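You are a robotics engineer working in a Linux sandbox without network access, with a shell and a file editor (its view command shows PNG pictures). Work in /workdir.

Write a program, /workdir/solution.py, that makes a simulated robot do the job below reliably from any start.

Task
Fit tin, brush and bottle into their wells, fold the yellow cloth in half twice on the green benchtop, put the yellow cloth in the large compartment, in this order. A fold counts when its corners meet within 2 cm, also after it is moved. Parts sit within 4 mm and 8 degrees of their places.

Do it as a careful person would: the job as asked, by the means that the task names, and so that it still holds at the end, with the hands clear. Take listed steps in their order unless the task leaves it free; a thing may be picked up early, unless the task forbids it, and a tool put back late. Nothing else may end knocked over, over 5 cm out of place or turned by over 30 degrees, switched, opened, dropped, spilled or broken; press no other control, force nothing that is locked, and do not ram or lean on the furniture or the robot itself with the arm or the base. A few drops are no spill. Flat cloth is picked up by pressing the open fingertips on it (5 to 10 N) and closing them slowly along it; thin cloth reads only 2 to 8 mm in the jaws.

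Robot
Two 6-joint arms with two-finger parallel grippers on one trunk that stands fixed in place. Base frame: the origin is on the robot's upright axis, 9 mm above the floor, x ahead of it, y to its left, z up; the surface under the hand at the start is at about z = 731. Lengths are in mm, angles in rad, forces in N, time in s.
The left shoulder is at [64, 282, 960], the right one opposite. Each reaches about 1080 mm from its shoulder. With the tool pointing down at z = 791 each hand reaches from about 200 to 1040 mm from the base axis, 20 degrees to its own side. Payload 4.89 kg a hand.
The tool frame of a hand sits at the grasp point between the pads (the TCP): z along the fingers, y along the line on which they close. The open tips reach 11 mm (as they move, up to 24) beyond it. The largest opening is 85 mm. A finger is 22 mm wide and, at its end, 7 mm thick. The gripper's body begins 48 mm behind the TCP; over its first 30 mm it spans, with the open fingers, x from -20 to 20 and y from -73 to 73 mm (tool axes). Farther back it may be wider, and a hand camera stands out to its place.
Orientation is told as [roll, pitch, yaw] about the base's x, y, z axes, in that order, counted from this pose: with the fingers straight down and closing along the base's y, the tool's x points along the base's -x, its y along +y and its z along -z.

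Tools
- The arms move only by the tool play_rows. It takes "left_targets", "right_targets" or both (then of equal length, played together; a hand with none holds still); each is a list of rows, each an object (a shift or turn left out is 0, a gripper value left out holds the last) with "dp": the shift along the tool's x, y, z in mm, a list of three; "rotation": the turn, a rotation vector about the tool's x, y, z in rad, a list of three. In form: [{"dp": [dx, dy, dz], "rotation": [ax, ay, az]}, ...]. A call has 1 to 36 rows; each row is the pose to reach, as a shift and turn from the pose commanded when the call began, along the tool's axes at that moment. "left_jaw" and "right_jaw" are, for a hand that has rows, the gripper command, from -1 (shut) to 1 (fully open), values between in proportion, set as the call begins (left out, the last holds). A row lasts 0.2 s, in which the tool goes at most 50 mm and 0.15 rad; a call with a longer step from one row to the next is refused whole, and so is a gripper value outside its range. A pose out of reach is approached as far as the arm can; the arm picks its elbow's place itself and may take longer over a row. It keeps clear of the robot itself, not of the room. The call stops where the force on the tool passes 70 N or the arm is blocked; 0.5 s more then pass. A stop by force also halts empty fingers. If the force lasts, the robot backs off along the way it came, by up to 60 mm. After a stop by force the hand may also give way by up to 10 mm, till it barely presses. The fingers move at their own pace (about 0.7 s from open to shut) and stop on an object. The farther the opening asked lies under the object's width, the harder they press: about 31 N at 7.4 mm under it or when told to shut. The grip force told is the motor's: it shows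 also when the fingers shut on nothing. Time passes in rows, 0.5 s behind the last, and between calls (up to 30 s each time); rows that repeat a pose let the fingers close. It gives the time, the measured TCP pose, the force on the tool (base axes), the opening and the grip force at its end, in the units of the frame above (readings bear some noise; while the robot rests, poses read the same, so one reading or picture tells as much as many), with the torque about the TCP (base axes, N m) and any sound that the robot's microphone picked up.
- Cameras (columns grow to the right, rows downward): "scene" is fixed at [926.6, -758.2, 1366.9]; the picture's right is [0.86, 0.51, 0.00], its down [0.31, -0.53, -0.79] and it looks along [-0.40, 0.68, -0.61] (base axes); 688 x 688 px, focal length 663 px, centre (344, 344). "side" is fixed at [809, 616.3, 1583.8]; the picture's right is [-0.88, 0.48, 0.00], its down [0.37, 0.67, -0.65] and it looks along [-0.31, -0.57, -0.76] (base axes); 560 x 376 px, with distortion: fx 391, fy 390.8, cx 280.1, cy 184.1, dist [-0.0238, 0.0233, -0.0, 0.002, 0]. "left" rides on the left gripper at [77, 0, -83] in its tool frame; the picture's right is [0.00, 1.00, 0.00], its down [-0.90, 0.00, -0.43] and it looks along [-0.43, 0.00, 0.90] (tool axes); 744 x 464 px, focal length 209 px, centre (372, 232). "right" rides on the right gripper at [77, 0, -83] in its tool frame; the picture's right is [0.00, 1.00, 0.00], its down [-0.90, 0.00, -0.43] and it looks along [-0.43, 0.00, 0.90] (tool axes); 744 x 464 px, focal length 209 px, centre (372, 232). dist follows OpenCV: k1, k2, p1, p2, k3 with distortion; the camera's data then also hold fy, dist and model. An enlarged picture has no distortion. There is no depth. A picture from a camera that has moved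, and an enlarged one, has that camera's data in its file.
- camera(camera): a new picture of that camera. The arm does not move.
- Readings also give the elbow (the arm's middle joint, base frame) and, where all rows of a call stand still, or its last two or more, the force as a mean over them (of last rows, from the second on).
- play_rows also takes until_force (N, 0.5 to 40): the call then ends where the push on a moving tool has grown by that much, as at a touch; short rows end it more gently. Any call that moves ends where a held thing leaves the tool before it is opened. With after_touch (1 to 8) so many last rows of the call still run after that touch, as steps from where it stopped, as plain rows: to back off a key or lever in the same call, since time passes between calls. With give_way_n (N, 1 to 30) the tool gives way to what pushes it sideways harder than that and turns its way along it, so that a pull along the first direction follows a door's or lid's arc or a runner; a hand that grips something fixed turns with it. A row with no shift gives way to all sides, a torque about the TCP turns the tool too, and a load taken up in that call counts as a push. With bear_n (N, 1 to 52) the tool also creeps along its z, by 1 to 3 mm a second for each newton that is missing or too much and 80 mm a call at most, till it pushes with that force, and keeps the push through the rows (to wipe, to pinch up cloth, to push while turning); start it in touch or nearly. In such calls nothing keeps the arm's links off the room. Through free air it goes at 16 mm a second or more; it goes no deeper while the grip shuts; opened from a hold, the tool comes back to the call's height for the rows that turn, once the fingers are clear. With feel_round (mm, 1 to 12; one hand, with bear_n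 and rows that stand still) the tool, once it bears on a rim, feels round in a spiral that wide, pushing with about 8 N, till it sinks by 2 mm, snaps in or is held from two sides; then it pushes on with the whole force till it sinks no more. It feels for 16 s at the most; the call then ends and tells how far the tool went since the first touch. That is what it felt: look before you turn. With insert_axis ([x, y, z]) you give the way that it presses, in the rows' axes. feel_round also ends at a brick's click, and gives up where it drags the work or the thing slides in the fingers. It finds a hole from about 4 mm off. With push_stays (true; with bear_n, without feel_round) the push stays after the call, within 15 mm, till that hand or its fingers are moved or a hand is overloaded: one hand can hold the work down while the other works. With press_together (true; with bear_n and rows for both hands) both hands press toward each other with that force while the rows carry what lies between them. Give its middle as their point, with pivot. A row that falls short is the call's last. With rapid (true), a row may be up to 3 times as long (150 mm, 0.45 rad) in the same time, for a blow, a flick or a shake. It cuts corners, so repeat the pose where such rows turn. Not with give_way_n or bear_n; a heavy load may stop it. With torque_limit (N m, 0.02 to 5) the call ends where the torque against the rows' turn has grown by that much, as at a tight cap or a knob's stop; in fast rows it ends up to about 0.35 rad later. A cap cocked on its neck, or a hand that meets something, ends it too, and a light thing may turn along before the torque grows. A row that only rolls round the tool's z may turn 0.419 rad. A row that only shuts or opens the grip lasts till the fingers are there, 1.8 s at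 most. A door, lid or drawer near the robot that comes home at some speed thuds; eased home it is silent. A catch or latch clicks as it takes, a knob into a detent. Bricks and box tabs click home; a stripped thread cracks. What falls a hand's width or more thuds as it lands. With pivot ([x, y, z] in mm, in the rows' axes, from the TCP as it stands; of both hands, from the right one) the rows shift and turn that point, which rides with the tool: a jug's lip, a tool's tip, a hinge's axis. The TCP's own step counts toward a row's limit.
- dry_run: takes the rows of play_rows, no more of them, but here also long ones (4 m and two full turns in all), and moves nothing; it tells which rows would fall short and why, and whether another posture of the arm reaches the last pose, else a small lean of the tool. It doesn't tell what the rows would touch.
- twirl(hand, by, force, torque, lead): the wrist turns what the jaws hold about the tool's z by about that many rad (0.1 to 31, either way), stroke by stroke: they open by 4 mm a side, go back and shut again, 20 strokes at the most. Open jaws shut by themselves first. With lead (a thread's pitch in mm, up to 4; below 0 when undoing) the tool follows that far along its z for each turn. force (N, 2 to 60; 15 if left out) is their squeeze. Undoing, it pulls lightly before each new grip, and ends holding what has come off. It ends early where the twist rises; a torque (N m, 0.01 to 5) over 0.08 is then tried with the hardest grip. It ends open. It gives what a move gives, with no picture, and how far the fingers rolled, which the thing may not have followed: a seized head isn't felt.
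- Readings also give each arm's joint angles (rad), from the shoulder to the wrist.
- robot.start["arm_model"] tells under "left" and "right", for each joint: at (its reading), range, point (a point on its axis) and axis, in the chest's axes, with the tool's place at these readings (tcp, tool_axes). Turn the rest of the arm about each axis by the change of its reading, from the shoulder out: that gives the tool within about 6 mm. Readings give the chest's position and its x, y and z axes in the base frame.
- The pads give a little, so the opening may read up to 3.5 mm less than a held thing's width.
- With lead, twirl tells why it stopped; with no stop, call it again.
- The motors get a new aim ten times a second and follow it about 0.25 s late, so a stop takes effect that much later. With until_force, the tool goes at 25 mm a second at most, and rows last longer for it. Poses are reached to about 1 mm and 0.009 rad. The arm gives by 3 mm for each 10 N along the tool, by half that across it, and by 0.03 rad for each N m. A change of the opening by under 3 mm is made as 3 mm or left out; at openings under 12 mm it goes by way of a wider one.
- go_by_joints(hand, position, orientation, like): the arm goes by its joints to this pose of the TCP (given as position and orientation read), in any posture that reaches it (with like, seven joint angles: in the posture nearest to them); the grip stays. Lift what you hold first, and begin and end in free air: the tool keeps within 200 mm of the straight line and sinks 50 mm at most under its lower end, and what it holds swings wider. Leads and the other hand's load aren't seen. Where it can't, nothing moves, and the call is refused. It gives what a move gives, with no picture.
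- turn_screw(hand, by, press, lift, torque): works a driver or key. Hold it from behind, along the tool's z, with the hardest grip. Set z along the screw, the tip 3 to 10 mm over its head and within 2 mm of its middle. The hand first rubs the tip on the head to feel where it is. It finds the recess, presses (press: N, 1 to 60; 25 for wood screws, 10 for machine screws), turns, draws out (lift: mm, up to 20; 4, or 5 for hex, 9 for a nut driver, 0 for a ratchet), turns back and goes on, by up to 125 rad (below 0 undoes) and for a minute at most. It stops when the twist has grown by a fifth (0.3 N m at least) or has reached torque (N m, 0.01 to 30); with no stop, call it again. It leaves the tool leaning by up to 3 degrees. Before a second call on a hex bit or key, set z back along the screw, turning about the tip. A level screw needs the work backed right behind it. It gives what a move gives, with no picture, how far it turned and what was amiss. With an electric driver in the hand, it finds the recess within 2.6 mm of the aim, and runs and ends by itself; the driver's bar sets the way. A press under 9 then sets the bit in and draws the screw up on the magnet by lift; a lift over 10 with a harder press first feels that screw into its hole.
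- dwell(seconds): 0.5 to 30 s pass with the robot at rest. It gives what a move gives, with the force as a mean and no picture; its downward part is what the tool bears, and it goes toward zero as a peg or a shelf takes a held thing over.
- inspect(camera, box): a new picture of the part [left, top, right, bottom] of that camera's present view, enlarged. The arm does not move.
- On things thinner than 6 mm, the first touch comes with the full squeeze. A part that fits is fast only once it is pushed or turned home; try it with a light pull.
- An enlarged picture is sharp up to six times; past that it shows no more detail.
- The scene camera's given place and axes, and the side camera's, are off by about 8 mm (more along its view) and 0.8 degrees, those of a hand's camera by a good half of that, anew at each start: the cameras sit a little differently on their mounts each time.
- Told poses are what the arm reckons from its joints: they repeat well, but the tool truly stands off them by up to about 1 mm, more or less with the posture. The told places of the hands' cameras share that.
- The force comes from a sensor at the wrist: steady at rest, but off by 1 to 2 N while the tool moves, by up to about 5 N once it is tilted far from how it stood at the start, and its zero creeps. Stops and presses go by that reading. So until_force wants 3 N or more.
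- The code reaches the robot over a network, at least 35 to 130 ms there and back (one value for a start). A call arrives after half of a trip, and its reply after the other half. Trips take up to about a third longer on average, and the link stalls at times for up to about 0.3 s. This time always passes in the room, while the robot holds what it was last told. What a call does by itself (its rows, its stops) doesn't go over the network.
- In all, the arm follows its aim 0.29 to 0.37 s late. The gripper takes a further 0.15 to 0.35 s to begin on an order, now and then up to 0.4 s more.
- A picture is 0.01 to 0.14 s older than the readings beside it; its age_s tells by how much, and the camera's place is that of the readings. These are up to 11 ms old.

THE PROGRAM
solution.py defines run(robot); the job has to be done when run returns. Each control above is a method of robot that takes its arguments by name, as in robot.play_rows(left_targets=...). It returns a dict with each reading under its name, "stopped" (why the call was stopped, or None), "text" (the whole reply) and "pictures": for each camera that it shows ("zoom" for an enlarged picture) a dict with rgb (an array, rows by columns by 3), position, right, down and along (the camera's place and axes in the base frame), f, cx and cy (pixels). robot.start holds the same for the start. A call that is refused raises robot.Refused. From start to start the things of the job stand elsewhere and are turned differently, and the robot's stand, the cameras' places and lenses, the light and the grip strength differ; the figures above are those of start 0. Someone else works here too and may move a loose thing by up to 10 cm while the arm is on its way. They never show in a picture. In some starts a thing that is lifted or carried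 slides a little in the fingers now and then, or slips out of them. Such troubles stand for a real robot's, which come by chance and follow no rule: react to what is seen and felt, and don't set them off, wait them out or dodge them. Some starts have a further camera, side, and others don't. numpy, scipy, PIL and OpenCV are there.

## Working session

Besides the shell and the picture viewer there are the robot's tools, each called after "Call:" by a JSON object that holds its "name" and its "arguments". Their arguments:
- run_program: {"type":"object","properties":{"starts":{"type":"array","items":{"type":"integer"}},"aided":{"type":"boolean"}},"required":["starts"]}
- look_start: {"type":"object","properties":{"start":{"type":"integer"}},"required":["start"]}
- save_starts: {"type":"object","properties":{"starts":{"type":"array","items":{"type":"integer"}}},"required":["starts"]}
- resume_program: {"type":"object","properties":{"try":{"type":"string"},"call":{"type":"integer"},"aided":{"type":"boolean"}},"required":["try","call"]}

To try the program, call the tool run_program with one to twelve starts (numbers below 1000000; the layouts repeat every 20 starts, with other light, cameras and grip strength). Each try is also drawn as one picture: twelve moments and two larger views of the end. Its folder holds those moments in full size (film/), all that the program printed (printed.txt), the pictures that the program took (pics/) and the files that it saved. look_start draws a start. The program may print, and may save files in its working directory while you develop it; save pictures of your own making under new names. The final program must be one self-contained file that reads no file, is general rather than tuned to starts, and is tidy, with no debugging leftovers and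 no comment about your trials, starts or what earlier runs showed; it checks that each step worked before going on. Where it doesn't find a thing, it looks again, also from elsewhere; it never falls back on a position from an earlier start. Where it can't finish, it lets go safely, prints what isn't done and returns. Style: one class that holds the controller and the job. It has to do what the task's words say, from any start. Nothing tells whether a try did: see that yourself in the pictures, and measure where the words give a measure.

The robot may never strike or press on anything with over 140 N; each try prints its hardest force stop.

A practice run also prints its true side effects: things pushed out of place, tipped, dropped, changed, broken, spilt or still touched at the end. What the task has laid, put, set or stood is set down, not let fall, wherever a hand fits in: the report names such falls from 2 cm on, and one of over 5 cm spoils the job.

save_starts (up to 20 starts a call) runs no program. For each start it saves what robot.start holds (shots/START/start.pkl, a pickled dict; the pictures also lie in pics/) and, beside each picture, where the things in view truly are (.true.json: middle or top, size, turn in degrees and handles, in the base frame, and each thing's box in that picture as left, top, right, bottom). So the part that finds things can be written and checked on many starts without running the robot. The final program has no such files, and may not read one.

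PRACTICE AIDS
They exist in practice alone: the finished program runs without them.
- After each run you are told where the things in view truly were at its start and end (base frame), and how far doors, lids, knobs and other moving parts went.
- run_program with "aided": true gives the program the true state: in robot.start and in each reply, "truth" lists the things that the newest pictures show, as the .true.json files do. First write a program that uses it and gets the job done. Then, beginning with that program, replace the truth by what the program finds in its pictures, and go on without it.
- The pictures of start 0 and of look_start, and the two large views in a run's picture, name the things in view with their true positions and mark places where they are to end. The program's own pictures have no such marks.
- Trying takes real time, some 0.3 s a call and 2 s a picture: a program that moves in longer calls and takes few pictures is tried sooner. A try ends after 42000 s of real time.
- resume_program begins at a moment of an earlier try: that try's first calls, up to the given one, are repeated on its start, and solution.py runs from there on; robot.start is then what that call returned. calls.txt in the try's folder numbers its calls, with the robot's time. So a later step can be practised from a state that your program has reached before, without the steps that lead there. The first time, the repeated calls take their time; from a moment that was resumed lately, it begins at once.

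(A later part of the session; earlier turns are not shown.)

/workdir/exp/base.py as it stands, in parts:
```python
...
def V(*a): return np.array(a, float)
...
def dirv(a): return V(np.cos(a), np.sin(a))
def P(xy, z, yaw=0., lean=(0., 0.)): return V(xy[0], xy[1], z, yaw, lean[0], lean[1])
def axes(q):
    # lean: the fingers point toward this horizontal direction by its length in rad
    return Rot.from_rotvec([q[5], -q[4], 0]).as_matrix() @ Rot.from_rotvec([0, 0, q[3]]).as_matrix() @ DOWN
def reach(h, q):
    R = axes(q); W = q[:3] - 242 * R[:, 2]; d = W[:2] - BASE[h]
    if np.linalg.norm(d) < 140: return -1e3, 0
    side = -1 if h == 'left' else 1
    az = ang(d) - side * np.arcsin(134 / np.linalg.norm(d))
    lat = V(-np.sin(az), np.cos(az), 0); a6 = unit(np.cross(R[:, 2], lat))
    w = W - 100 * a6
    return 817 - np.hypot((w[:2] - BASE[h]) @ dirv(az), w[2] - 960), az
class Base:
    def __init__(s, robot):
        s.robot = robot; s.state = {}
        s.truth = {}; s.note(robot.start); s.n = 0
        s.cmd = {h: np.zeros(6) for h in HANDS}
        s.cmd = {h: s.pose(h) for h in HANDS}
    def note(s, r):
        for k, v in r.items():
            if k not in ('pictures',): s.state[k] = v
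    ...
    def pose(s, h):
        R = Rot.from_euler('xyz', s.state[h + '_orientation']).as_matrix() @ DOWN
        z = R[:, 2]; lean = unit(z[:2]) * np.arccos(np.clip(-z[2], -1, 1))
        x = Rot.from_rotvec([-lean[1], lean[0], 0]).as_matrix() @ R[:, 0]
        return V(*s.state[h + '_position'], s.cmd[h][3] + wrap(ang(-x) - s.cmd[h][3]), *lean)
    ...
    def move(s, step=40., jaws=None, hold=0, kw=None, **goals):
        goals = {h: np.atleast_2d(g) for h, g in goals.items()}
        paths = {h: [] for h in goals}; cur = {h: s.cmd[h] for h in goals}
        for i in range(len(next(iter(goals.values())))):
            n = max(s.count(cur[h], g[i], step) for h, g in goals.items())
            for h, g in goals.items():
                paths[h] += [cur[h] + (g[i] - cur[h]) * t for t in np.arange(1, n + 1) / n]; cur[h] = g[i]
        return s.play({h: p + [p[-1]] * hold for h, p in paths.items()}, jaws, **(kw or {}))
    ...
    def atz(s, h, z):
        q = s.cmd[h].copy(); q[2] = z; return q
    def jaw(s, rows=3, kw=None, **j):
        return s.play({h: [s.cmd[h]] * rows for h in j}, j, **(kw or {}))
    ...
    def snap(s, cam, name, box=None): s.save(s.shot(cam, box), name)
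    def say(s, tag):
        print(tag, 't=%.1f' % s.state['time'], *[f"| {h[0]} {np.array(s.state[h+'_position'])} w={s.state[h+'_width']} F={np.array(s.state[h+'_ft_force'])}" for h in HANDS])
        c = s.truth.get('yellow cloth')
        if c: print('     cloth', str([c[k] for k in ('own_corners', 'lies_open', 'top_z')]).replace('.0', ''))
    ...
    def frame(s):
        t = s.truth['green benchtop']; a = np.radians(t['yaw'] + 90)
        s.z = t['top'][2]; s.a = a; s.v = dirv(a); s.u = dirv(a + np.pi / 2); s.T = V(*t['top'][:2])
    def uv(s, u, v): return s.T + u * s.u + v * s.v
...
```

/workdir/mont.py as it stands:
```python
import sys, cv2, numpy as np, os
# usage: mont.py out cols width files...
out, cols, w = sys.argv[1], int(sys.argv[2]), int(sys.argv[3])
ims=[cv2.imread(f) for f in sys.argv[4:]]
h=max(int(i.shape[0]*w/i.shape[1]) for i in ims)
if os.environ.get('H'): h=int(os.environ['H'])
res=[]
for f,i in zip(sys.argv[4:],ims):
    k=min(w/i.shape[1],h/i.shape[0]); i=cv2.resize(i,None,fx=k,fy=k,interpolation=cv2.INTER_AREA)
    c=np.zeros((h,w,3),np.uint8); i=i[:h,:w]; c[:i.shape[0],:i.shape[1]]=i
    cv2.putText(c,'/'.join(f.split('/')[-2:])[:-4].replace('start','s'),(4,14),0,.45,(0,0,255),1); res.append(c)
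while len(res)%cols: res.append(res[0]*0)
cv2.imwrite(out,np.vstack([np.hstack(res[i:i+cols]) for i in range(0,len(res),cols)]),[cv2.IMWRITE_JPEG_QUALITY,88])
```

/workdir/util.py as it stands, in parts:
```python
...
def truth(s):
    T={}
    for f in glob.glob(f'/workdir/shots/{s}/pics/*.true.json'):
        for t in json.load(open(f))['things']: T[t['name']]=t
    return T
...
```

Call:
{"name": "run_program", "arguments": {"starts": [3,7,10,19], "aided": true}}

```text
start 3: the program ran to its end; ended at 114 s after 61 calls; force stops 1, the hardest at 89 N; side effects: none; picture: runs/003_start3/film.png
truly, at the start (base frame, mm): red balm tin middle [546.0, 24.0, 762.0], turned 173.0 degrees; boot brush middle [417.0, 266.0, 764.0], turned 143.0 degrees; small oil bottle middle [392.0, 361.0, 783.0], turned -53.0 degrees; yellow cloth middle [626.0, 223.0, 769.0], its own corners [[606.0, 377.0, 754.0], [635.0, 222.0, 751.0], [730.0, 125.0, 751.0], [541.0, 222.0, 753.0]], 29% lying open; green benchtop top [684.0, -5.0, 750.0], turned -85.0 degrees; large compartment top [521.0, -357.0, 754.0], turned -85.0 degrees; black care box middle [561.0, -353.0, 765.0], turned -85.0 degrees
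truly, at the end (base frame, mm): red balm tin middle [547.0, 24.0, 762.0], turned 174.0 degrees; boot brush middle [417.0, 266.0, 764.0], turned 143.0 degrees; small oil bottle middle [392.0, 361.0, 783.0], turned -53.0 degrees; yellow cloth middle [520.0, 88.0, 760.0], its own corners [[491.0, 312.0, 761.0], [440.0, 11.0, 751.0], [534.0, -73.0, 754.0], [472.0, 116.0, 751.0]], 40% lying open; green benchtop top [684.0, -5.0, 750.0], turned -85.0 degrees; large compartment top [521.0, -357.0, 754.0], turned -85.0 degrees; black care box middle [561.0, -353.0, 765.0], turned -85.0 degrees
10], [565, -119, 946]], 0.1, 1210]
laid t=29.4 | l [ 545.1   95.  1047.1] w=85.2 F=[-0.1 -0.3 -0.4] | r [ 449.9 -349.7 1079.7] w=85.2 F=[0.1 0.  0.2]
     cloth [[[550, -69, 751], [506, 28, 767], [518, 328, 762], [554, 63, 783]], 0.37, 799]
reach (np.float64(251.67191498610964), np.float64(-0.572653388616607))
pinched t=44.0 | l [543.1 -51.2 791.5] w=2.4 F=[ 0.  -0.2 -0.7] | r [ 449.9 -349.6 1079.8] w=85.2 F=[ 0.  -0.1  0.3]
     cloth [[[549, -70, 776], [507, 28, 766], [518, 327, 762], [556, 63, 781]], 0.35, 789]
hang t=48.9 | l [ 520.3 -120.  1215.5] w=2.4 F=[-0.1  0.3 -0.6] | r [ 449.9 -349.6 1079.8] w=85.2 F=[0.  0.  0.4]
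     cloth [[[526, -139, 1200], [500, -47, 945], [549, -48, 802], [427, -67, 934]], 0.1, 1208]
laid t=61.4 | l [ 542.9   92.5 1046.9] w=85.2 F=[ 0.1 -0.1 -0.3] | r [ 449.9 -349.7 1079.7] w=85.2 F=[ 0.2 -0.2  0.2]
     cloth [[[485, 294, 790], [486, 167, 750], [574, 34, 751], [451, 157, 751]], 0.33, 790]
reach (np.float64(302.028243079263), np.float64(-0.4156047098108687))
stopped: stopped in row 7 (left hand): the force on the tool passed its limit at 89 N (the readings are from after the stop); the commanded pose is now the measured one
pinched t=71.1 | l [566.1  49.  816.6] w=2.0 F=[ 0.3  0.1 -0.7] | r [ 449.9 -349.6 1079.8] w=85.2 F=[0.1 0.1 0.5]
     cloth [[[490, 290, 790], [486, 166, 751], [603, 41, 751], [451, 153, 751]], 0.31, 805]
hang t=76.3 | l [ 523.4 -120.5 1216.6] w=2.0 F=[ 0.3  0.5 -0.7] | r [ 449.9 -349.6 1079.8] w=85.2 F=[-0.3  0.1  0.4]
     cloth [[[444, -88, 859], [603, -131, 912], [559, -200, 1169], [511, -142, 1010]], 0.14, 1203]
laid t=88.9 | l [ 544.2   92.3 1047. ] w=85.2 F=[ 0.5 -0.5 -0.6] | r [ 449.9 -349.7 1079.8] w=85.2 F=[0.  0.1 0.4]
     cloth [[[423, 2, 769], [569, 36, 780], [580, 281, 766], [459, 135, 759]], 0.43, 781]
reach (np.float64(384.68419383295605), np.float64(-0.5781309084895989))
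pinched t=98.0 | l [428.8  18.3 792.3] w=9.2 F=[ 0.3  0.4 -0.6] | r [ 449.8 -349.6 1079.8] w=85.2 F=[0.1 0.2 0.2]
     cloth [[[438, 16, 791], [568, 30, 784], [581, 271, 766], [451, 125, 757]], 0.43, 791]
hang t=103.0 | l [ 525.2 -116.5 1217.5] w=9.2 F=[-0.2  0.2 -0.7] | r [ 449.9 -349.7 1079.8] w=85.2 F=[0.2 0.1 0.4]
     cloth [[[532, -119, 1217], [491, -160, 917], [540, -81, 778], [519, -45, 921]], 0.1, 1217]
laid t=114.1 | l [ 545.5   94.9 1045.8] w=85.2 F=[ 0.3  0.2 -0.7] | r [ 449.9 -349.7 1079.7] w=85.2 F=[0.2 0.1 0.3]
     cloth [[[491, 312, 761], [440, 11, 751], [534, -73, 754], [472, 116, 751]], 0.4, 788]

start 7: the program ran to its end; ended at 111 s after 61 calls; force stops 0; side effects: none; picture: runs/003_start7/film.png
truly, at the start (base frame, mm): red balm tin middle [418.0, 394.0, 745.0], turned -27.0 degrees; boot brush middle [400.0, 174.0, 746.0], turned -174.0 degrees; small oil bottle middle [362.0, 95.0, 765.0], turned -62.0 degrees; yellow cloth middle [579.0, 266.0, 754.0], its own corners [[534.0, 379.0, 734.0], [537.0, 259.0, 733.0], [706.0, 198.0, 733.0], [491.0, 245.0, 734.0]], 28% lying open; green benchtop top [666.0, 54.0, 732.0], turned -81.0 degrees; large compartment top [526.0, -307.0, 736.0], turned -81.0 degrees; black care box middle [565.0, -301.0, 747.0], turned -81.0 degrees
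truly, at the end (base frame, mm): red balm tin middle [417.0, 399.0, 745.0], turned -28.0 degrees; boot brush middle [392.0, 195.0, 746.0], turned -141.0 degrees; small oil bottle middle [362.0, 95.0, 765.0], turned -62.0 degrees; yellow cloth middle [493.0, 114.0, 741.0], its own corners [[455.0, 342.0, 741.0], [490.0, 142.0, 733.0], [555.0, -37.0, 733.0], [455.0, 112.0, 733.0]], 40% lying open; green benchtop top [666.0, 54.0, 732.0], turned -81.0 degrees; large compartment top [526.0, -307.0, 736.0], turned -81.0 degrees; black care box middle [565.0, -301.0, 747.0], turned -81.0 degrees
199.3] w=2.0 F=[-0.3  0.  -0.2] | r [ 449.4 -349.6 1062.2] w=85.1 F=[0.2 0.2 0. ]
     cloth [[[419, -98, 773], [524, -68, 894], [512, -72, 1175], [516, -35, 911]], 0.11, 1189]
laid t=28.3 | l [ 518.9  142.6 1029.2] w=85.1 F=[-0.4  0.2 -0.8] | r [ 449.5 -349.6 1062.2] w=85.1 F=[ 0.2 -0.2 -0.2]
     cloth [[[454, 13, 734], [522, 128, 733], [463, 342, 738], [541, 144, 733]], 0.42, 771]
reach (np.float64(375.9070030590134), np.float64(-0.5319991238698574))
pinched t=38.6 | l [456.4  31.2 777.6] w=2.3 F=[ 0.2 -0.2 -0.3] | r [ 449.4 -349.5 1062.2] w=85.1 F=[-0.1  0.2 -0.1]
     cloth [[[444, 11, 733], [522, 128, 733], [462, 341, 737], [540, 142, 733]], 0.39, 780]
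hang t=43.5 | l [ 512.5  -69.1 1199.8] w=2.3 F=[ 0.3 -0.4 -0.9] | r [ 449.4 -349.6 1062.2] w=85.1 F=[ 0.1 -0.2  0. ]
     cloth [[[479, -143, 1130], [503, -59, 895], [498, 3, 871], [539, -102, 1039]], 0.12, 1199]
laid t=56.4 | l [ 519.2  143.7 1029. ] w=85.1 F=[ 0.2 -0.1 -0.3] | r [ 449.4 -349.6 1062.2] w=85.1 F=[-0.2 -0.1 -0.3]
     cloth [[[394, 248, 742], [468, 100, 733], [457, 134, 745], [572, 262, 759]], 0.37, 768]
reach (np.float64(452.3840991754259), np.float64(-0.3086702931117245))
pinched t=67.1 | l [460.1 152.2 780.3] w=4.3 F=[-0.5 -0.2 -0.8] | r [ 449.4 -349.5 1062.3] w=85.1 F=[-0.2  0.3 -0.3]
     cloth [[[389, 232, 742], [464, 104, 757], [470, 131, 755], [573, 262, 758]], 0.34, 778]
hang t=72.2 | l [ 513.2  -71.1 1199.9] w=4.3 F=[-0.5  0.1 -0.6] | r [ 449.4 -349.6 1062.2] w=85.1 F=[ 0.2 -0.2  0.1]
     cloth [[[431, -110, 985], [513, -119, 1178], [522, -94, 1175], [572, -55, 941]], 0.14, 1197]
laid t=84.6 | l [ 519.6  141.5 1029.7] w=85.1 F=[-0.8  0.   0.1] | r [ 449.4 -349.6 1062.2] w=85.1 F=[-0.2  0.1  0.1]
     cloth [[[322, 213, 733], [450, 299, 763], [452, 320, 754], [569, 257, 733]], 0.31, 786]
reach (np.float64(602.1339727105437), np.float64(-0.2125787028100103))
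pinched t=93.9 | l [336.1 222.8 775.4] w=1.6 F=[-0.2 -0.2 -0.6] | r [ 449.5 -349.5 1062.2] w=85.1 F=[ 0.1 -0.1  0.3]
     cloth [[[337, 222, 753], [444, 290, 762], [443, 311, 753], [566, 264, 733]], 0.31, 786]
hang t=99.3 | l [ 515.   -68.  1200.9] w=1.6 F=[-0.4  0.4 -0.7] | r [ 449.4 -349.6 1062.2] w=85.1 F=[ 0.2  0.2 -0.2]
     cloth [[[515, -69, 1178], [581, -58, 874], [582, -101, 740], [510, -14, 869]], 0.11, 1178]
laid t=110.5 | l [ 521.   144.3 1030.3] w=85.1 F=[-0.1 -0.2  0.3] | r [ 449.4 -349.8 1062.2] w=85.1 F=[0.1 0.  0. ]
     cloth [[[455, 342, 741], [490, 142, 733], [555, -37, 733], [455, 112, 733]], 0.4, 777]

start 10: the program ran to its end; ended at 104 s after 61 calls; force stops 1, the hardest at 70 N; side effects: none; picture: runs/003_start10/film.png
truly, at the start (base frame, mm): red balm tin middle [568.0, 313.0, 757.0], turned -148.0 degrees; boot brush middle [477.0, 149.0, 758.0], turned -110.0 degrees; small oil bottle middle [481.0, -32.0, 777.0], turned -100.0 degrees; yellow cloth middle [687.0, 252.0, 764.0], its own corners [[662.0, 369.0, 745.0], [666.0, 253.0, 745.0], [794.0, 147.0, 745.0], [589.0, 246.0, 745.0]], 29% lying open; green benchtop top [741.0, -72.0, 744.0], turned -92.0 degrees; large compartment top [536.0, -401.0, 748.0], turned -92.0 degrees; black care box middle [576.0, -402.0, 759.0], turned -92.0 degrees
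truly, at the end (base frame, mm): red balm tin middle [547.0, 318.0, 757.0], turned -145.0 degrees; boot brush middle [477.0, 149.0, 758.0], turned -110.0 degrees; small oil bottle middle [481.0, -31.0, 777.0], turned -93.0 degrees; yellow cloth middle [570.0, 68.0, 753.0], its own corners [[585.0, 272.0, 749.0], [556.0, 42.0, 745.0], [614.0, -125.0, 745.0], [556.0, 59.0, 745.0]], 38% lying open; green benchtop top [741.0, -72.0, 744.0], turned -92.0 degrees; large compartment top [536.0, -401.0, 748.0], turned -92.0 degrees; black care box middle [576.0, -402.0, 759.0], turned -92.0 degrees
7, 782]
reach (np.float64(197.75828418502635), np.float64(-0.6972408731884132))
pinched t=37.9 | l [ 524.2 -144.   785.8] w=2.3 F=[-0.4  0.2 -0.1] | r [ 450.2 -350.3 1073.7] w=85.0 F=[-0.2 -0.8 -0.2]
     cloth [[[521, -159, 772], [611, 6, 745], [589, 258, 745], [626, 63, 745]], 0.38, 780]
SHORT left 12.922647244440306 chest axes: [[1.0, 0.0, 0.0], [0.0, 1.0, 0.0], [0.0, 0.0, 1.0]]
hang t=41.7 | l [ 564.8 -163.7 1201.6] w=2.3 F=[-0.1  0.  -0.5] | r [ 450.2 -350.3 1073.7] w=85.0 F=[-0.2 -0.8  0.4]
     cloth [[[562, -179, 1188], [609, -148, 901], [534, -175, 782], [624, -164, 919]], 09, 1189]
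laid t=53.5 | l [ 616.6   42.3 1043.4] w=85.0 F=[-0.3  0.5 -0.2] | r [ 450.2 -350.4 1073.7] w=85.0 F=[-0.2 -0.7  0.4]
     cloth [[[598, 286, 786], [595, 70, 746], [500, -46, 745], [627, 115, 745]], 0.3, 794]
reach (np.float64(294.4201185347548), np.float64(-0.5748373151860451))
stopped: stopped in row 11 (left hand): the force on the tool passed its limit at 70 N (the readings are from after the stop); the commanded pose is now the measured one
pinched t=62.4 | l [510.4 -30.8 850.9] w=0.0 F=[-0.2  0.5 -0.1] | r [ 450.2 -350.2 1073.7] w=85.0 F=[0.3 0.3 0.1]
     cloth [[[598, 286, 786], [595, 70, 746], [500, -46, 745], [627, 115, 745]], 0.3, 794]
SHORT left 13.82689041426404 stops so far: 1, the hardest at 70 N
hang t=66.3 | l [ 565.5 -161.5 1201.1] w=0.0 F=[-0.2  0.3 -0.1] | r [ 450.3 -350.4 1073.6] w=85.0 F=[0.  0.2 0.1]
     cloth [[[598, 286, 786], [595, 70, 746], [500, -46, 745], [627, 115, 745]], 0.3, 794]
laid t=77.3 | l [ 613.2   42.3 1043.6] w=85.0 F=[-0.3  0.3  0.2] | r [ 450.1 -350.3 1073.7] w=85.0 F=[-0.1  0.2  0.3]
     cloth [[[603, 293, 784], [595, 70, 745], [501, -46, 745], [627, 116, 745]], 0.31, 794]
reach (np.float64(371.8076511762882), np.float64(-0.019863756052178383))
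pinched t=88.5 | l [598.3 274.5 786.8] w=3.1 F=[-0.6  0.4 -0.2] | r [ 450.2 -350.3 1073.7] w=85.0 F=[0.7 0.2 0.8]
     cloth [[[601, 274, 762], [598, 80, 746], [504, -40, 745], [628, 129, 745]], 0.3, 793]
SHORT left 13.702674524908096 stops so far: 1, the hardest at 70 N
hang t=93.5 | l [ 566.8 -158.6 1202.5] w=3.1 F=[-0.3  0.2 -0.6] | r [ 450.2 -350.5 1073.6] w=85.0 F=[0.6 0.4 0.3]
     cloth [[[570, -159, 1178], [583, -119, 918], [581, -211, 796], [589, -114, 921]], 0.1, 1193]
laid t=104.3 | l [ 614.8   42.7 1043.1] w=85.0 F=[-0.4  0.8 -0.4] | r [ 450.1 -350.3 1073.7] w=85.0 F=[0.6 0.2 0. ]
     cloth [[[585, 272, 749], [556, 42, 745], [614, -125, 745], [556, 59, 745]], 0.38, 772]

start 19: the program ran to its end; ended at 122 s after 61 calls; force stops 0; side effects: none; picture: runs/003_start19/film.png
truly, at the start (base frame, mm): red balm tin middle [386.0, 344.0, 747.0], turned -136.0 degrees; boot brush middle [438.0, 3.0, 748.0], turned -159.0 degrees; small oil bottle middle [555.0, 133.0, 767.0], turned 29.0 degrees; yellow cloth middle [600.0, 255.0, 754.0], its own corners [[574.0, 378.0, 737.0], [599.0, 251.0, 735.0], [705.0, 143.0, 735.0], [518.0, 275.0, 744.0]], 29% lying open; green benchtop top [714.0, 61.0, 734.0], turned -82.0 degrees; large compartment top [570.0, -299.0, 738.0], turned -82.0 degrees; black care box middle [610.0, -293.0, 749.0], turned -82.0 degrees
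truly, at the end (base frame, mm): red balm tin middle [386.0, 344.0, 747.0], turned -136.0 degrees; boot brush middle [438.0, 3.0, 748.0], turned -159.0 degrees; small oil bottle middle [536.0, 192.0, 749.0], turned 9.0 degrees; yellow cloth middle [507.0, 272.0, 747.0], its own corners [[498.0, 420.0, 759.0], [511.0, 328.0, 742.0], [594.0, 184.0, 735.0], [438.0, 138.0, 736.0]], 28% lying open; green benchtop top [714.0, 61.0, 734.0], turned -82.0 degrees; large compartment top [570.0, -299.0, 738.0], turned -82.0 degrees; black care box middle [610.0, -293.0, 749.0], turned -82.0 degrees
-58.6 1201.9] w=2.0 F=[ 0.  -0.1 -0.3] | r [ 449.8 -349.8 1063.6] w=85.3 F=[0.  0.2 0.2]
     cloth [[[581, -13, 786], [580, -48, 894], [573, -47, 1176], [590, -81, 940]], 09, 1201]
laid t=33.8 | l [ 570.   153.7 1030.9] w=85.3 F=[-1.  -0.1  0.4] | r [ 449.7 -350.  1063.6] w=85.3 F=[-0.1  0.4  0. ]
     cloth [[[568, 72, 735], [589, 134, 742], [513, 391, 737], [376, 124, 735]], 0.47, 803]
reach (np.float64(331.18555482221467), np.float64(-0.3620760776126473))
pinched t=47.6 | l [558.6  88.4 778.8] w=2.3 F=[-0.4 -0.2 -0.3] | r [ 449.8 -349.8 1063.6] w=85.3 F=[0.1 0.4 0.5]
     cloth [[[569, 73, 735], [581, 121, 754], [513, 390, 738], [376, 124, 735]], 0.45, 807]
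hang t=52.6 | l [ 558.6  -61.5 1201.9] w=2.3 F=[ 0.1 -0.3  0. ] | r [ 449.8 -349.8 1063.6] w=85.3 F=[-0.1  0.1  0.4]
     cloth [[[599, -120, 1117], [559, -79, 1121], [561, -12, 883], [510, -43, 960]], 0.11, 1196]
laid t=65.3 | l [ 569.4  151.7 1031.6] w=85.3 F=[-0.5  0.3 -0.1] | r [ 449.7 -349.9 1063.5] w=85.3 F=[0.3 0.  0.3]
     cloth [[[560, 283, 737], [492, 306, 741], [522, 95, 739], [424, 179, 740]], 0.28, 773]
reach (np.float64(380.05455249399176), np.float64(-0.345329169018163))
pinched t=73.9 | l [520.3 112.8 797.7] w=0.0 F=[-0.1 -0.4  0.6] | r [ 449.7 -349.8 1063.6] w=85.3 F=[-0.2  0.5  0.1]
     cloth [[[560, 283, 737], [492, 307, 742], [526, 94, 739], [424, 179, 740]], 0.28, 773]
hang t=79.2 | l [ 564.1  -60.7 1201.4] w=0.0 F=[ 0.4  0.2 -0.3] | r [ 449.8 -349.8 1063.6] w=85.3 F=[-0.1  0.4  0. ]
     cloth [[[560, 283, 737], [492, 307, 742], [526, 94, 739], [424, 179, 740]], 0.28, 773]
laid t=91.8 | l [ 571.6  153.1 1030.9] w=85.3 F=[-0.3  0.3 -0.7] | r [ 449.8 -349.9 1063.5] w=85.3 F=[ 0.   0.2 -0.3]
     cloth [[[551, 302, 738], [490, 325, 739], [530, 109, 742], [425, 194, 741]], 0.29, 769]
reach (np.float64(445.84968940337234), np.float64(0.029352968356720188))
pinched t=102.5 | l [531.2 299.9 779.1] w=2.9 F=[-0.4  0.4 -0.3] | r [ 449.7 -349.8 1063.6] w=85.3 F=[-0.1 -0.1 -0.5]
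     cloth [[[532, 298, 754], [495, 326, 741], [527, 110, 736], [424, 196, 740]], 0.27, 787]
hang t=108.3 | l [ 560.7  -63.4 1200.4] w=2.9 F=[-0.6  0.4 -0.4] | r [ 449.8 -349.8 1063.6] w=85.3 F=[0.  0.3 0. ]
     cloth [[[562, -66, 1175], [544, -44, 1133], [657, -112, 1018], [500, -67, 938]], 0.12, 1202]
laid t=121.8 | l [ 570.3  150.2 1030.6] w=85.3 F=[-0.4  0.5  0.3] | r [ 449.7 -350.  1063.5] w=85.3 F=[ 0.1  0.3 -0.4]
     cloth [[[498, 420, 759], [511, 328, 742], [594, 184, 735], [438, 138, 736]], 0.28, 787]
```

```bash
cd /workdir; python3 mont.py view/m.jpg 4 480 runs/003_start{3,7,10,19}/l?.png
```

```text
(no output)
```

View /workdir/view/m.jpg

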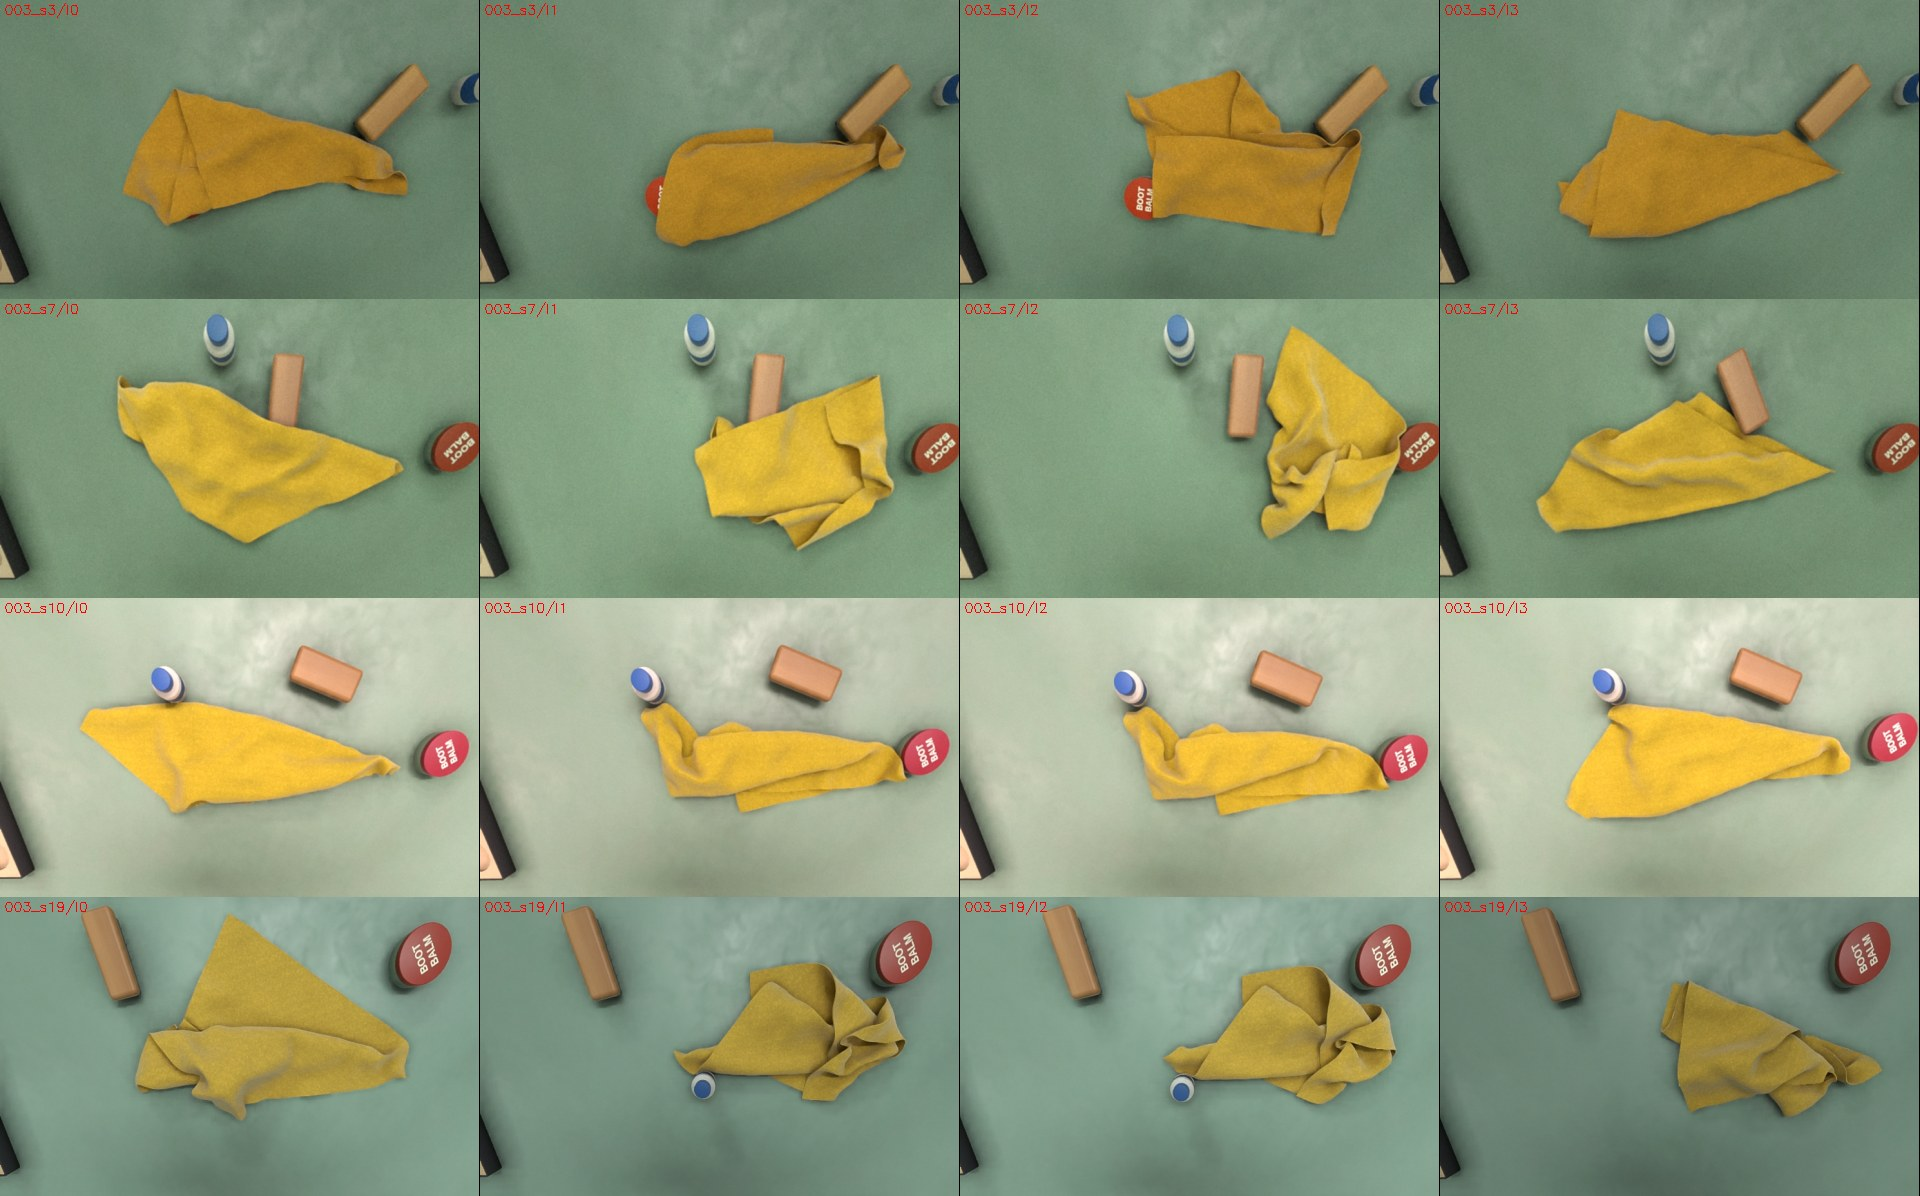

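```bash
cd /workdir; python3 - <<'E'
import re
s=open('exp/base.py').read()
s=s.replace("class Base:","""_log = None
def print(*a):
    global _log
    if _log is None: _log = open('log.txt', 'w')
    _log.write(' '.join(str(x) for x in a) + '\\n'); _log.flush()
def proj(p, X):
    d = np.asarray(X, float) - p['position']; z = d @ p['along']
    return np.stack([p['cx'] + p['f'] * (d @ p['right']) / z, p['cy'] + p['f'] * (d @ p['down']) / z], -1)
class Base:""")
s+='''    def cam(s, h):
        q = s.pose(h); R = axes(q)
        return dict(position=q[:3] + R @ V(77, 0, -83), right=R[:, 1], down=R @ V(-.902, 0, -.432), along=R @ V(-.432, 0, .902), f=209.2, cx=372, cy=232)
    def zoomto(s, h, X, r, name):
        pts = np.array([X + V(a, b, 0) for a in (-r, r) for b in (-r, r)]); uv = proj(s.cam(h), pts)
        lo = np.clip(uv.min(0), 0, (743, 463)); hi = np.clip(uv.max(0), 1, (744, 464))
        s.snap(h, name, [*lo, *hi])
'''
open('exp/base.py','w').write(s)
E
cat > exp/e3.py <<'E'
def run(robot):
    s = Base(robot); s.frame(); z = s.z
    b = V(*s.truth['black care box']['centre'][:2]); ins = b + 104 * s.v
    s.move(left=P((560, 350), z+300, 0))
    az = reach('right', P(ins, z+100))[1]
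    for i, (dy, hz, off) in enumerate([(0, 200, 30), (1.4, 160, 40), (-1.4, 160, 40), (s.a-az, 90, 50), (2.6, 120, 40)]):
        yaw = az + dy
        s.move(right=P(ins + off * dirv(yaw), z + hz, yaw), hold=1)
        s.snap('right', f'b{i}'); s.zoomto('right', V(*ins, z+28), 105, f'bz{i}')
    s.move(right=P((450,-450), z+300, 0))
    for n, t in (('t','red balm tin'), ('r','boot brush'), ('o','small oil bottle')):
        c = V(*s.truth[t]['centre']); az = reach('left', P(c, z+100))[1]
        for i, (dy, hz, off) in enumerate([(0, 130, 77), (1.3, 100, 0)]):
            yaw = az + dy
            s.move(left=P(c[:2] + off * dirv(yaw), z + hz, yaw), hold=1)
            s.snap('left', f'{n}{i}'); s.zoomto('left', c, 45, f'{n}z{i}')
    s.move(left=P(s.uv(-60,-100), z+120, s.a))
    for gap in (85, 60, 40, 20, 0):
        s.jaw(left=gap, rows=6)
        s.move(left=s.atz('left', z+35))
        s.move(step=4, kw=dict(until_force=4), left=s.atz('left', z)); s.say(f'touch {gap} z={z}')
        s.move(left=s.atz('left', z+40))
E
cat exp/base.py exp/e3.py > solution.py
```

```text
(no output)
```

Call:
{"name": "run_program", "arguments": {"starts": [0,12], "aided": true}}

```text
start 0: the program ran to its end; ended at 75 s after 56 calls; force stops 0; side effects: none; picture: runs/004_start0/film.png
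truly, at the start (base frame, mm): red balm tin middle [557.0, 405.0, 743.0], turned 30.0 degrees; boot brush middle [581.0, 296.0, 745.0], turned 75.0 degrees; small oil bottle middle [532.0, 163.0, 764.0], turned -27.0 degrees; yellow cloth middle [764.0, 230.0, 752.0], its own corners [[713.0, 371.0, 736.0], [737.0, 219.0, 731.0], [889.0, 146.0, 731.0], [675.0, 188.0, 731.0]], 28% lying open; green benchtop top [816.0, -4.0, 731.0], turned -86.0 degrees; large compartment top [644.0, -351.0, 735.0], turned -86.0 degrees; black care box middle [684.0, -348.0, 746.0], turned -86.0 degrees
truly, at the end (base frame, mm): red balm tin middle [557.0, 405.0, 743.0], turned 30.0 degrees; boot brush middle [581.0, 296.0, 745.0], turned 75.0 degrees; small oil bottle middle [532.0, 163.0, 764.0], turned -27.0 degrees; yellow cloth middle [764.0, 230.0, 752.0], its own corners [[713.0, 371.0, 736.0], [737.0, 219.0, 731.0], [889.0, 146.0, 731.0], [675.0, 188.0, 731.0]], 28% lying open; green benchtop top [816.0, -4.0, 731.0], turned -86.0 degrees; large compartment top [644.0, -351.0, 735.0], turned -86.0 degrees; black care box middle [684.0, -348.0, 746.0], turned -86.0 degrees

start 12: the program ran to its end; ended at 79 s after 56 calls; force stops 0; side effects: none; picture: runs/004_start12/film.png
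truly, at the start (base frame, mm): red balm tin middle [554.0, 332.0, 755.0], turned -122.0 degrees; boot brush middle [435.0, 129.0, 756.0], turned 151.0 degrees; small oil bottle middle [511.0, 62.0, 775.0], turned -63.0 degrees; yellow cloth middle [684.0, 113.0, 760.0], its own corners [[716.0, 224.0, 743.0], [668.0, 117.0, 743.0], [726.0, -37.0, 743.0], [637.0, 152.0, 743.0]], 28% lying open; green benchtop top [696.0, -180.0, 742.0], turned -96.0 degrees; large compartment top [467.0, -492.0, 746.0], turned -96.0 degrees; black care box middle [506.0, -496.0, 757.0], turned -96.0 degrees
truly, at the end (base frame, mm): red balm tin middle [554.0, 332.0, 755.0], turned -122.0 degrees; boot brush middle [435.0, 129.0, 756.0], turned 151.0 degrees; small oil bottle middle [511.0, 62.0, 775.0], turned -63.0 degrees; yellow cloth middle [684.0, 113.0, 760.0], its own corners [[716.0, 224.0, 743.0], [668.0, 117.0, 743.0], [726.0, -37.0, 743.0], [637.0, 152.0, 743.0]], 28% lying open; green benchtop top [696.0, -180.0, 742.0], turned -96.0 degrees; large compartment top [467.0, -492.0, 746.0], turned -96.0 degrees; black care box middle [506.0, -496.0, 757.0], turned -96.0 degrees
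```

```bash
cd /workdir; grep -v cloth runs/004_start*/log.txt; R=runs/004_start0; python3 mont.py view/m.jpg 3 640 $R/b0.png $R/bz0.png $R/bz1.png $R/bz3.png $R/tz0.png $R/tz1.png $R/rz0.png $R/rz1.png $R/oz0.png $R/oz1.png runs/004_start12/{bz3,oz1}.png
```

```text
runs/004_start0/log.txt:touch 85 z=731.0 t=50.6 | l [720.1 -71.  741.3] w=85.1 F=[ 0.7 -0.1  1. ] | r [ 450.6 -450.  1030.1] w=85.1 F=[ 0.7 -0.3  0. ]
runs/004_start0/log.txt:touch 60 z=731.0 t=56.8 | l [720.1 -71.1 749.4] w=60.5 F=[ 0.3 -0.1  1.3] | r [ 450.6 -450.  1030.1] w=85.1 F=[ 0.2 -0.4  0. ]
runs/004_start0/log.txt:touch 40 z=731.0 t=62.6 | l [720.6 -70.7 752.8] w=40.3 F=[0.1 0.  1.8] | r [ 450.5 -449.9 1030.2] w=85.1 F=[ 0.6 -0.2  0.2]
runs/004_start0/log.txt:touch 20 z=731.0 t=68.6 | l [720.5 -70.9 754.7] w=20.3 F=[0.4 0.1 1.2] | r [ 450.6 -450.  1030.1] w=85.1 F=[ 0.5 -0.4  0.5]
runs/004_start0/log.txt:touch 0 z=731.0 t=74.3 | l [720.7 -70.9 754.2] w=0.0 F=[0.3 0.  0.9] | r [ 450.6 -449.9 1030.2] w=85.1 F=[0.5 0.  0.4]
runs/004_start12/log.txt:touch 85 z=742.0 t=53.5 | l [ 590.2 -229.6  753.2] w=85.1 F=[-0.3 -0.2  2.2] | r [ 450.  -449.9 1042.3] w=85.1 F=[-0.2  0.  -0.6]
runs/004_start12/log.txt:touch 60 z=742.0 t=60.0 | l [ 590.5 -230.   761.3] w=60.5 F=[ 0.  -0.1  2. ] | r [ 450.  -449.9 1042.3] w=85.1 F=[ 0.   0.4 -1. ]
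runs/004_start12/log.txt:touch 40 z=742.0 t=66.1 | l [ 590.3 -230.   764.8] w=40.5 F=[0.2 0.2 1.5] | r [ 450.  -449.9 1042.3] w=85.1 F=[ 0.1  0.3 -0.6]
runs/004_start12/log.txt:touch 20 z=742.0 t=72.2 | l [ 590.3 -229.6  766.6] w=20.5 F=[-0.2  0.1  1.3] | r [ 450.  -449.9 1042.3] w=85.1 F=[ 0.3  0.6 -0.8]
runs/004_start12/log.txt:touch 0 z=742.0 t=78.4 | l [ 590.4 -229.5  766.3] w=0.0 F=[0.  0.2 1.5] | r [ 450.  -450.  1042.3] w=85.1 F=[ 0.4  0.6 -0.8]
```

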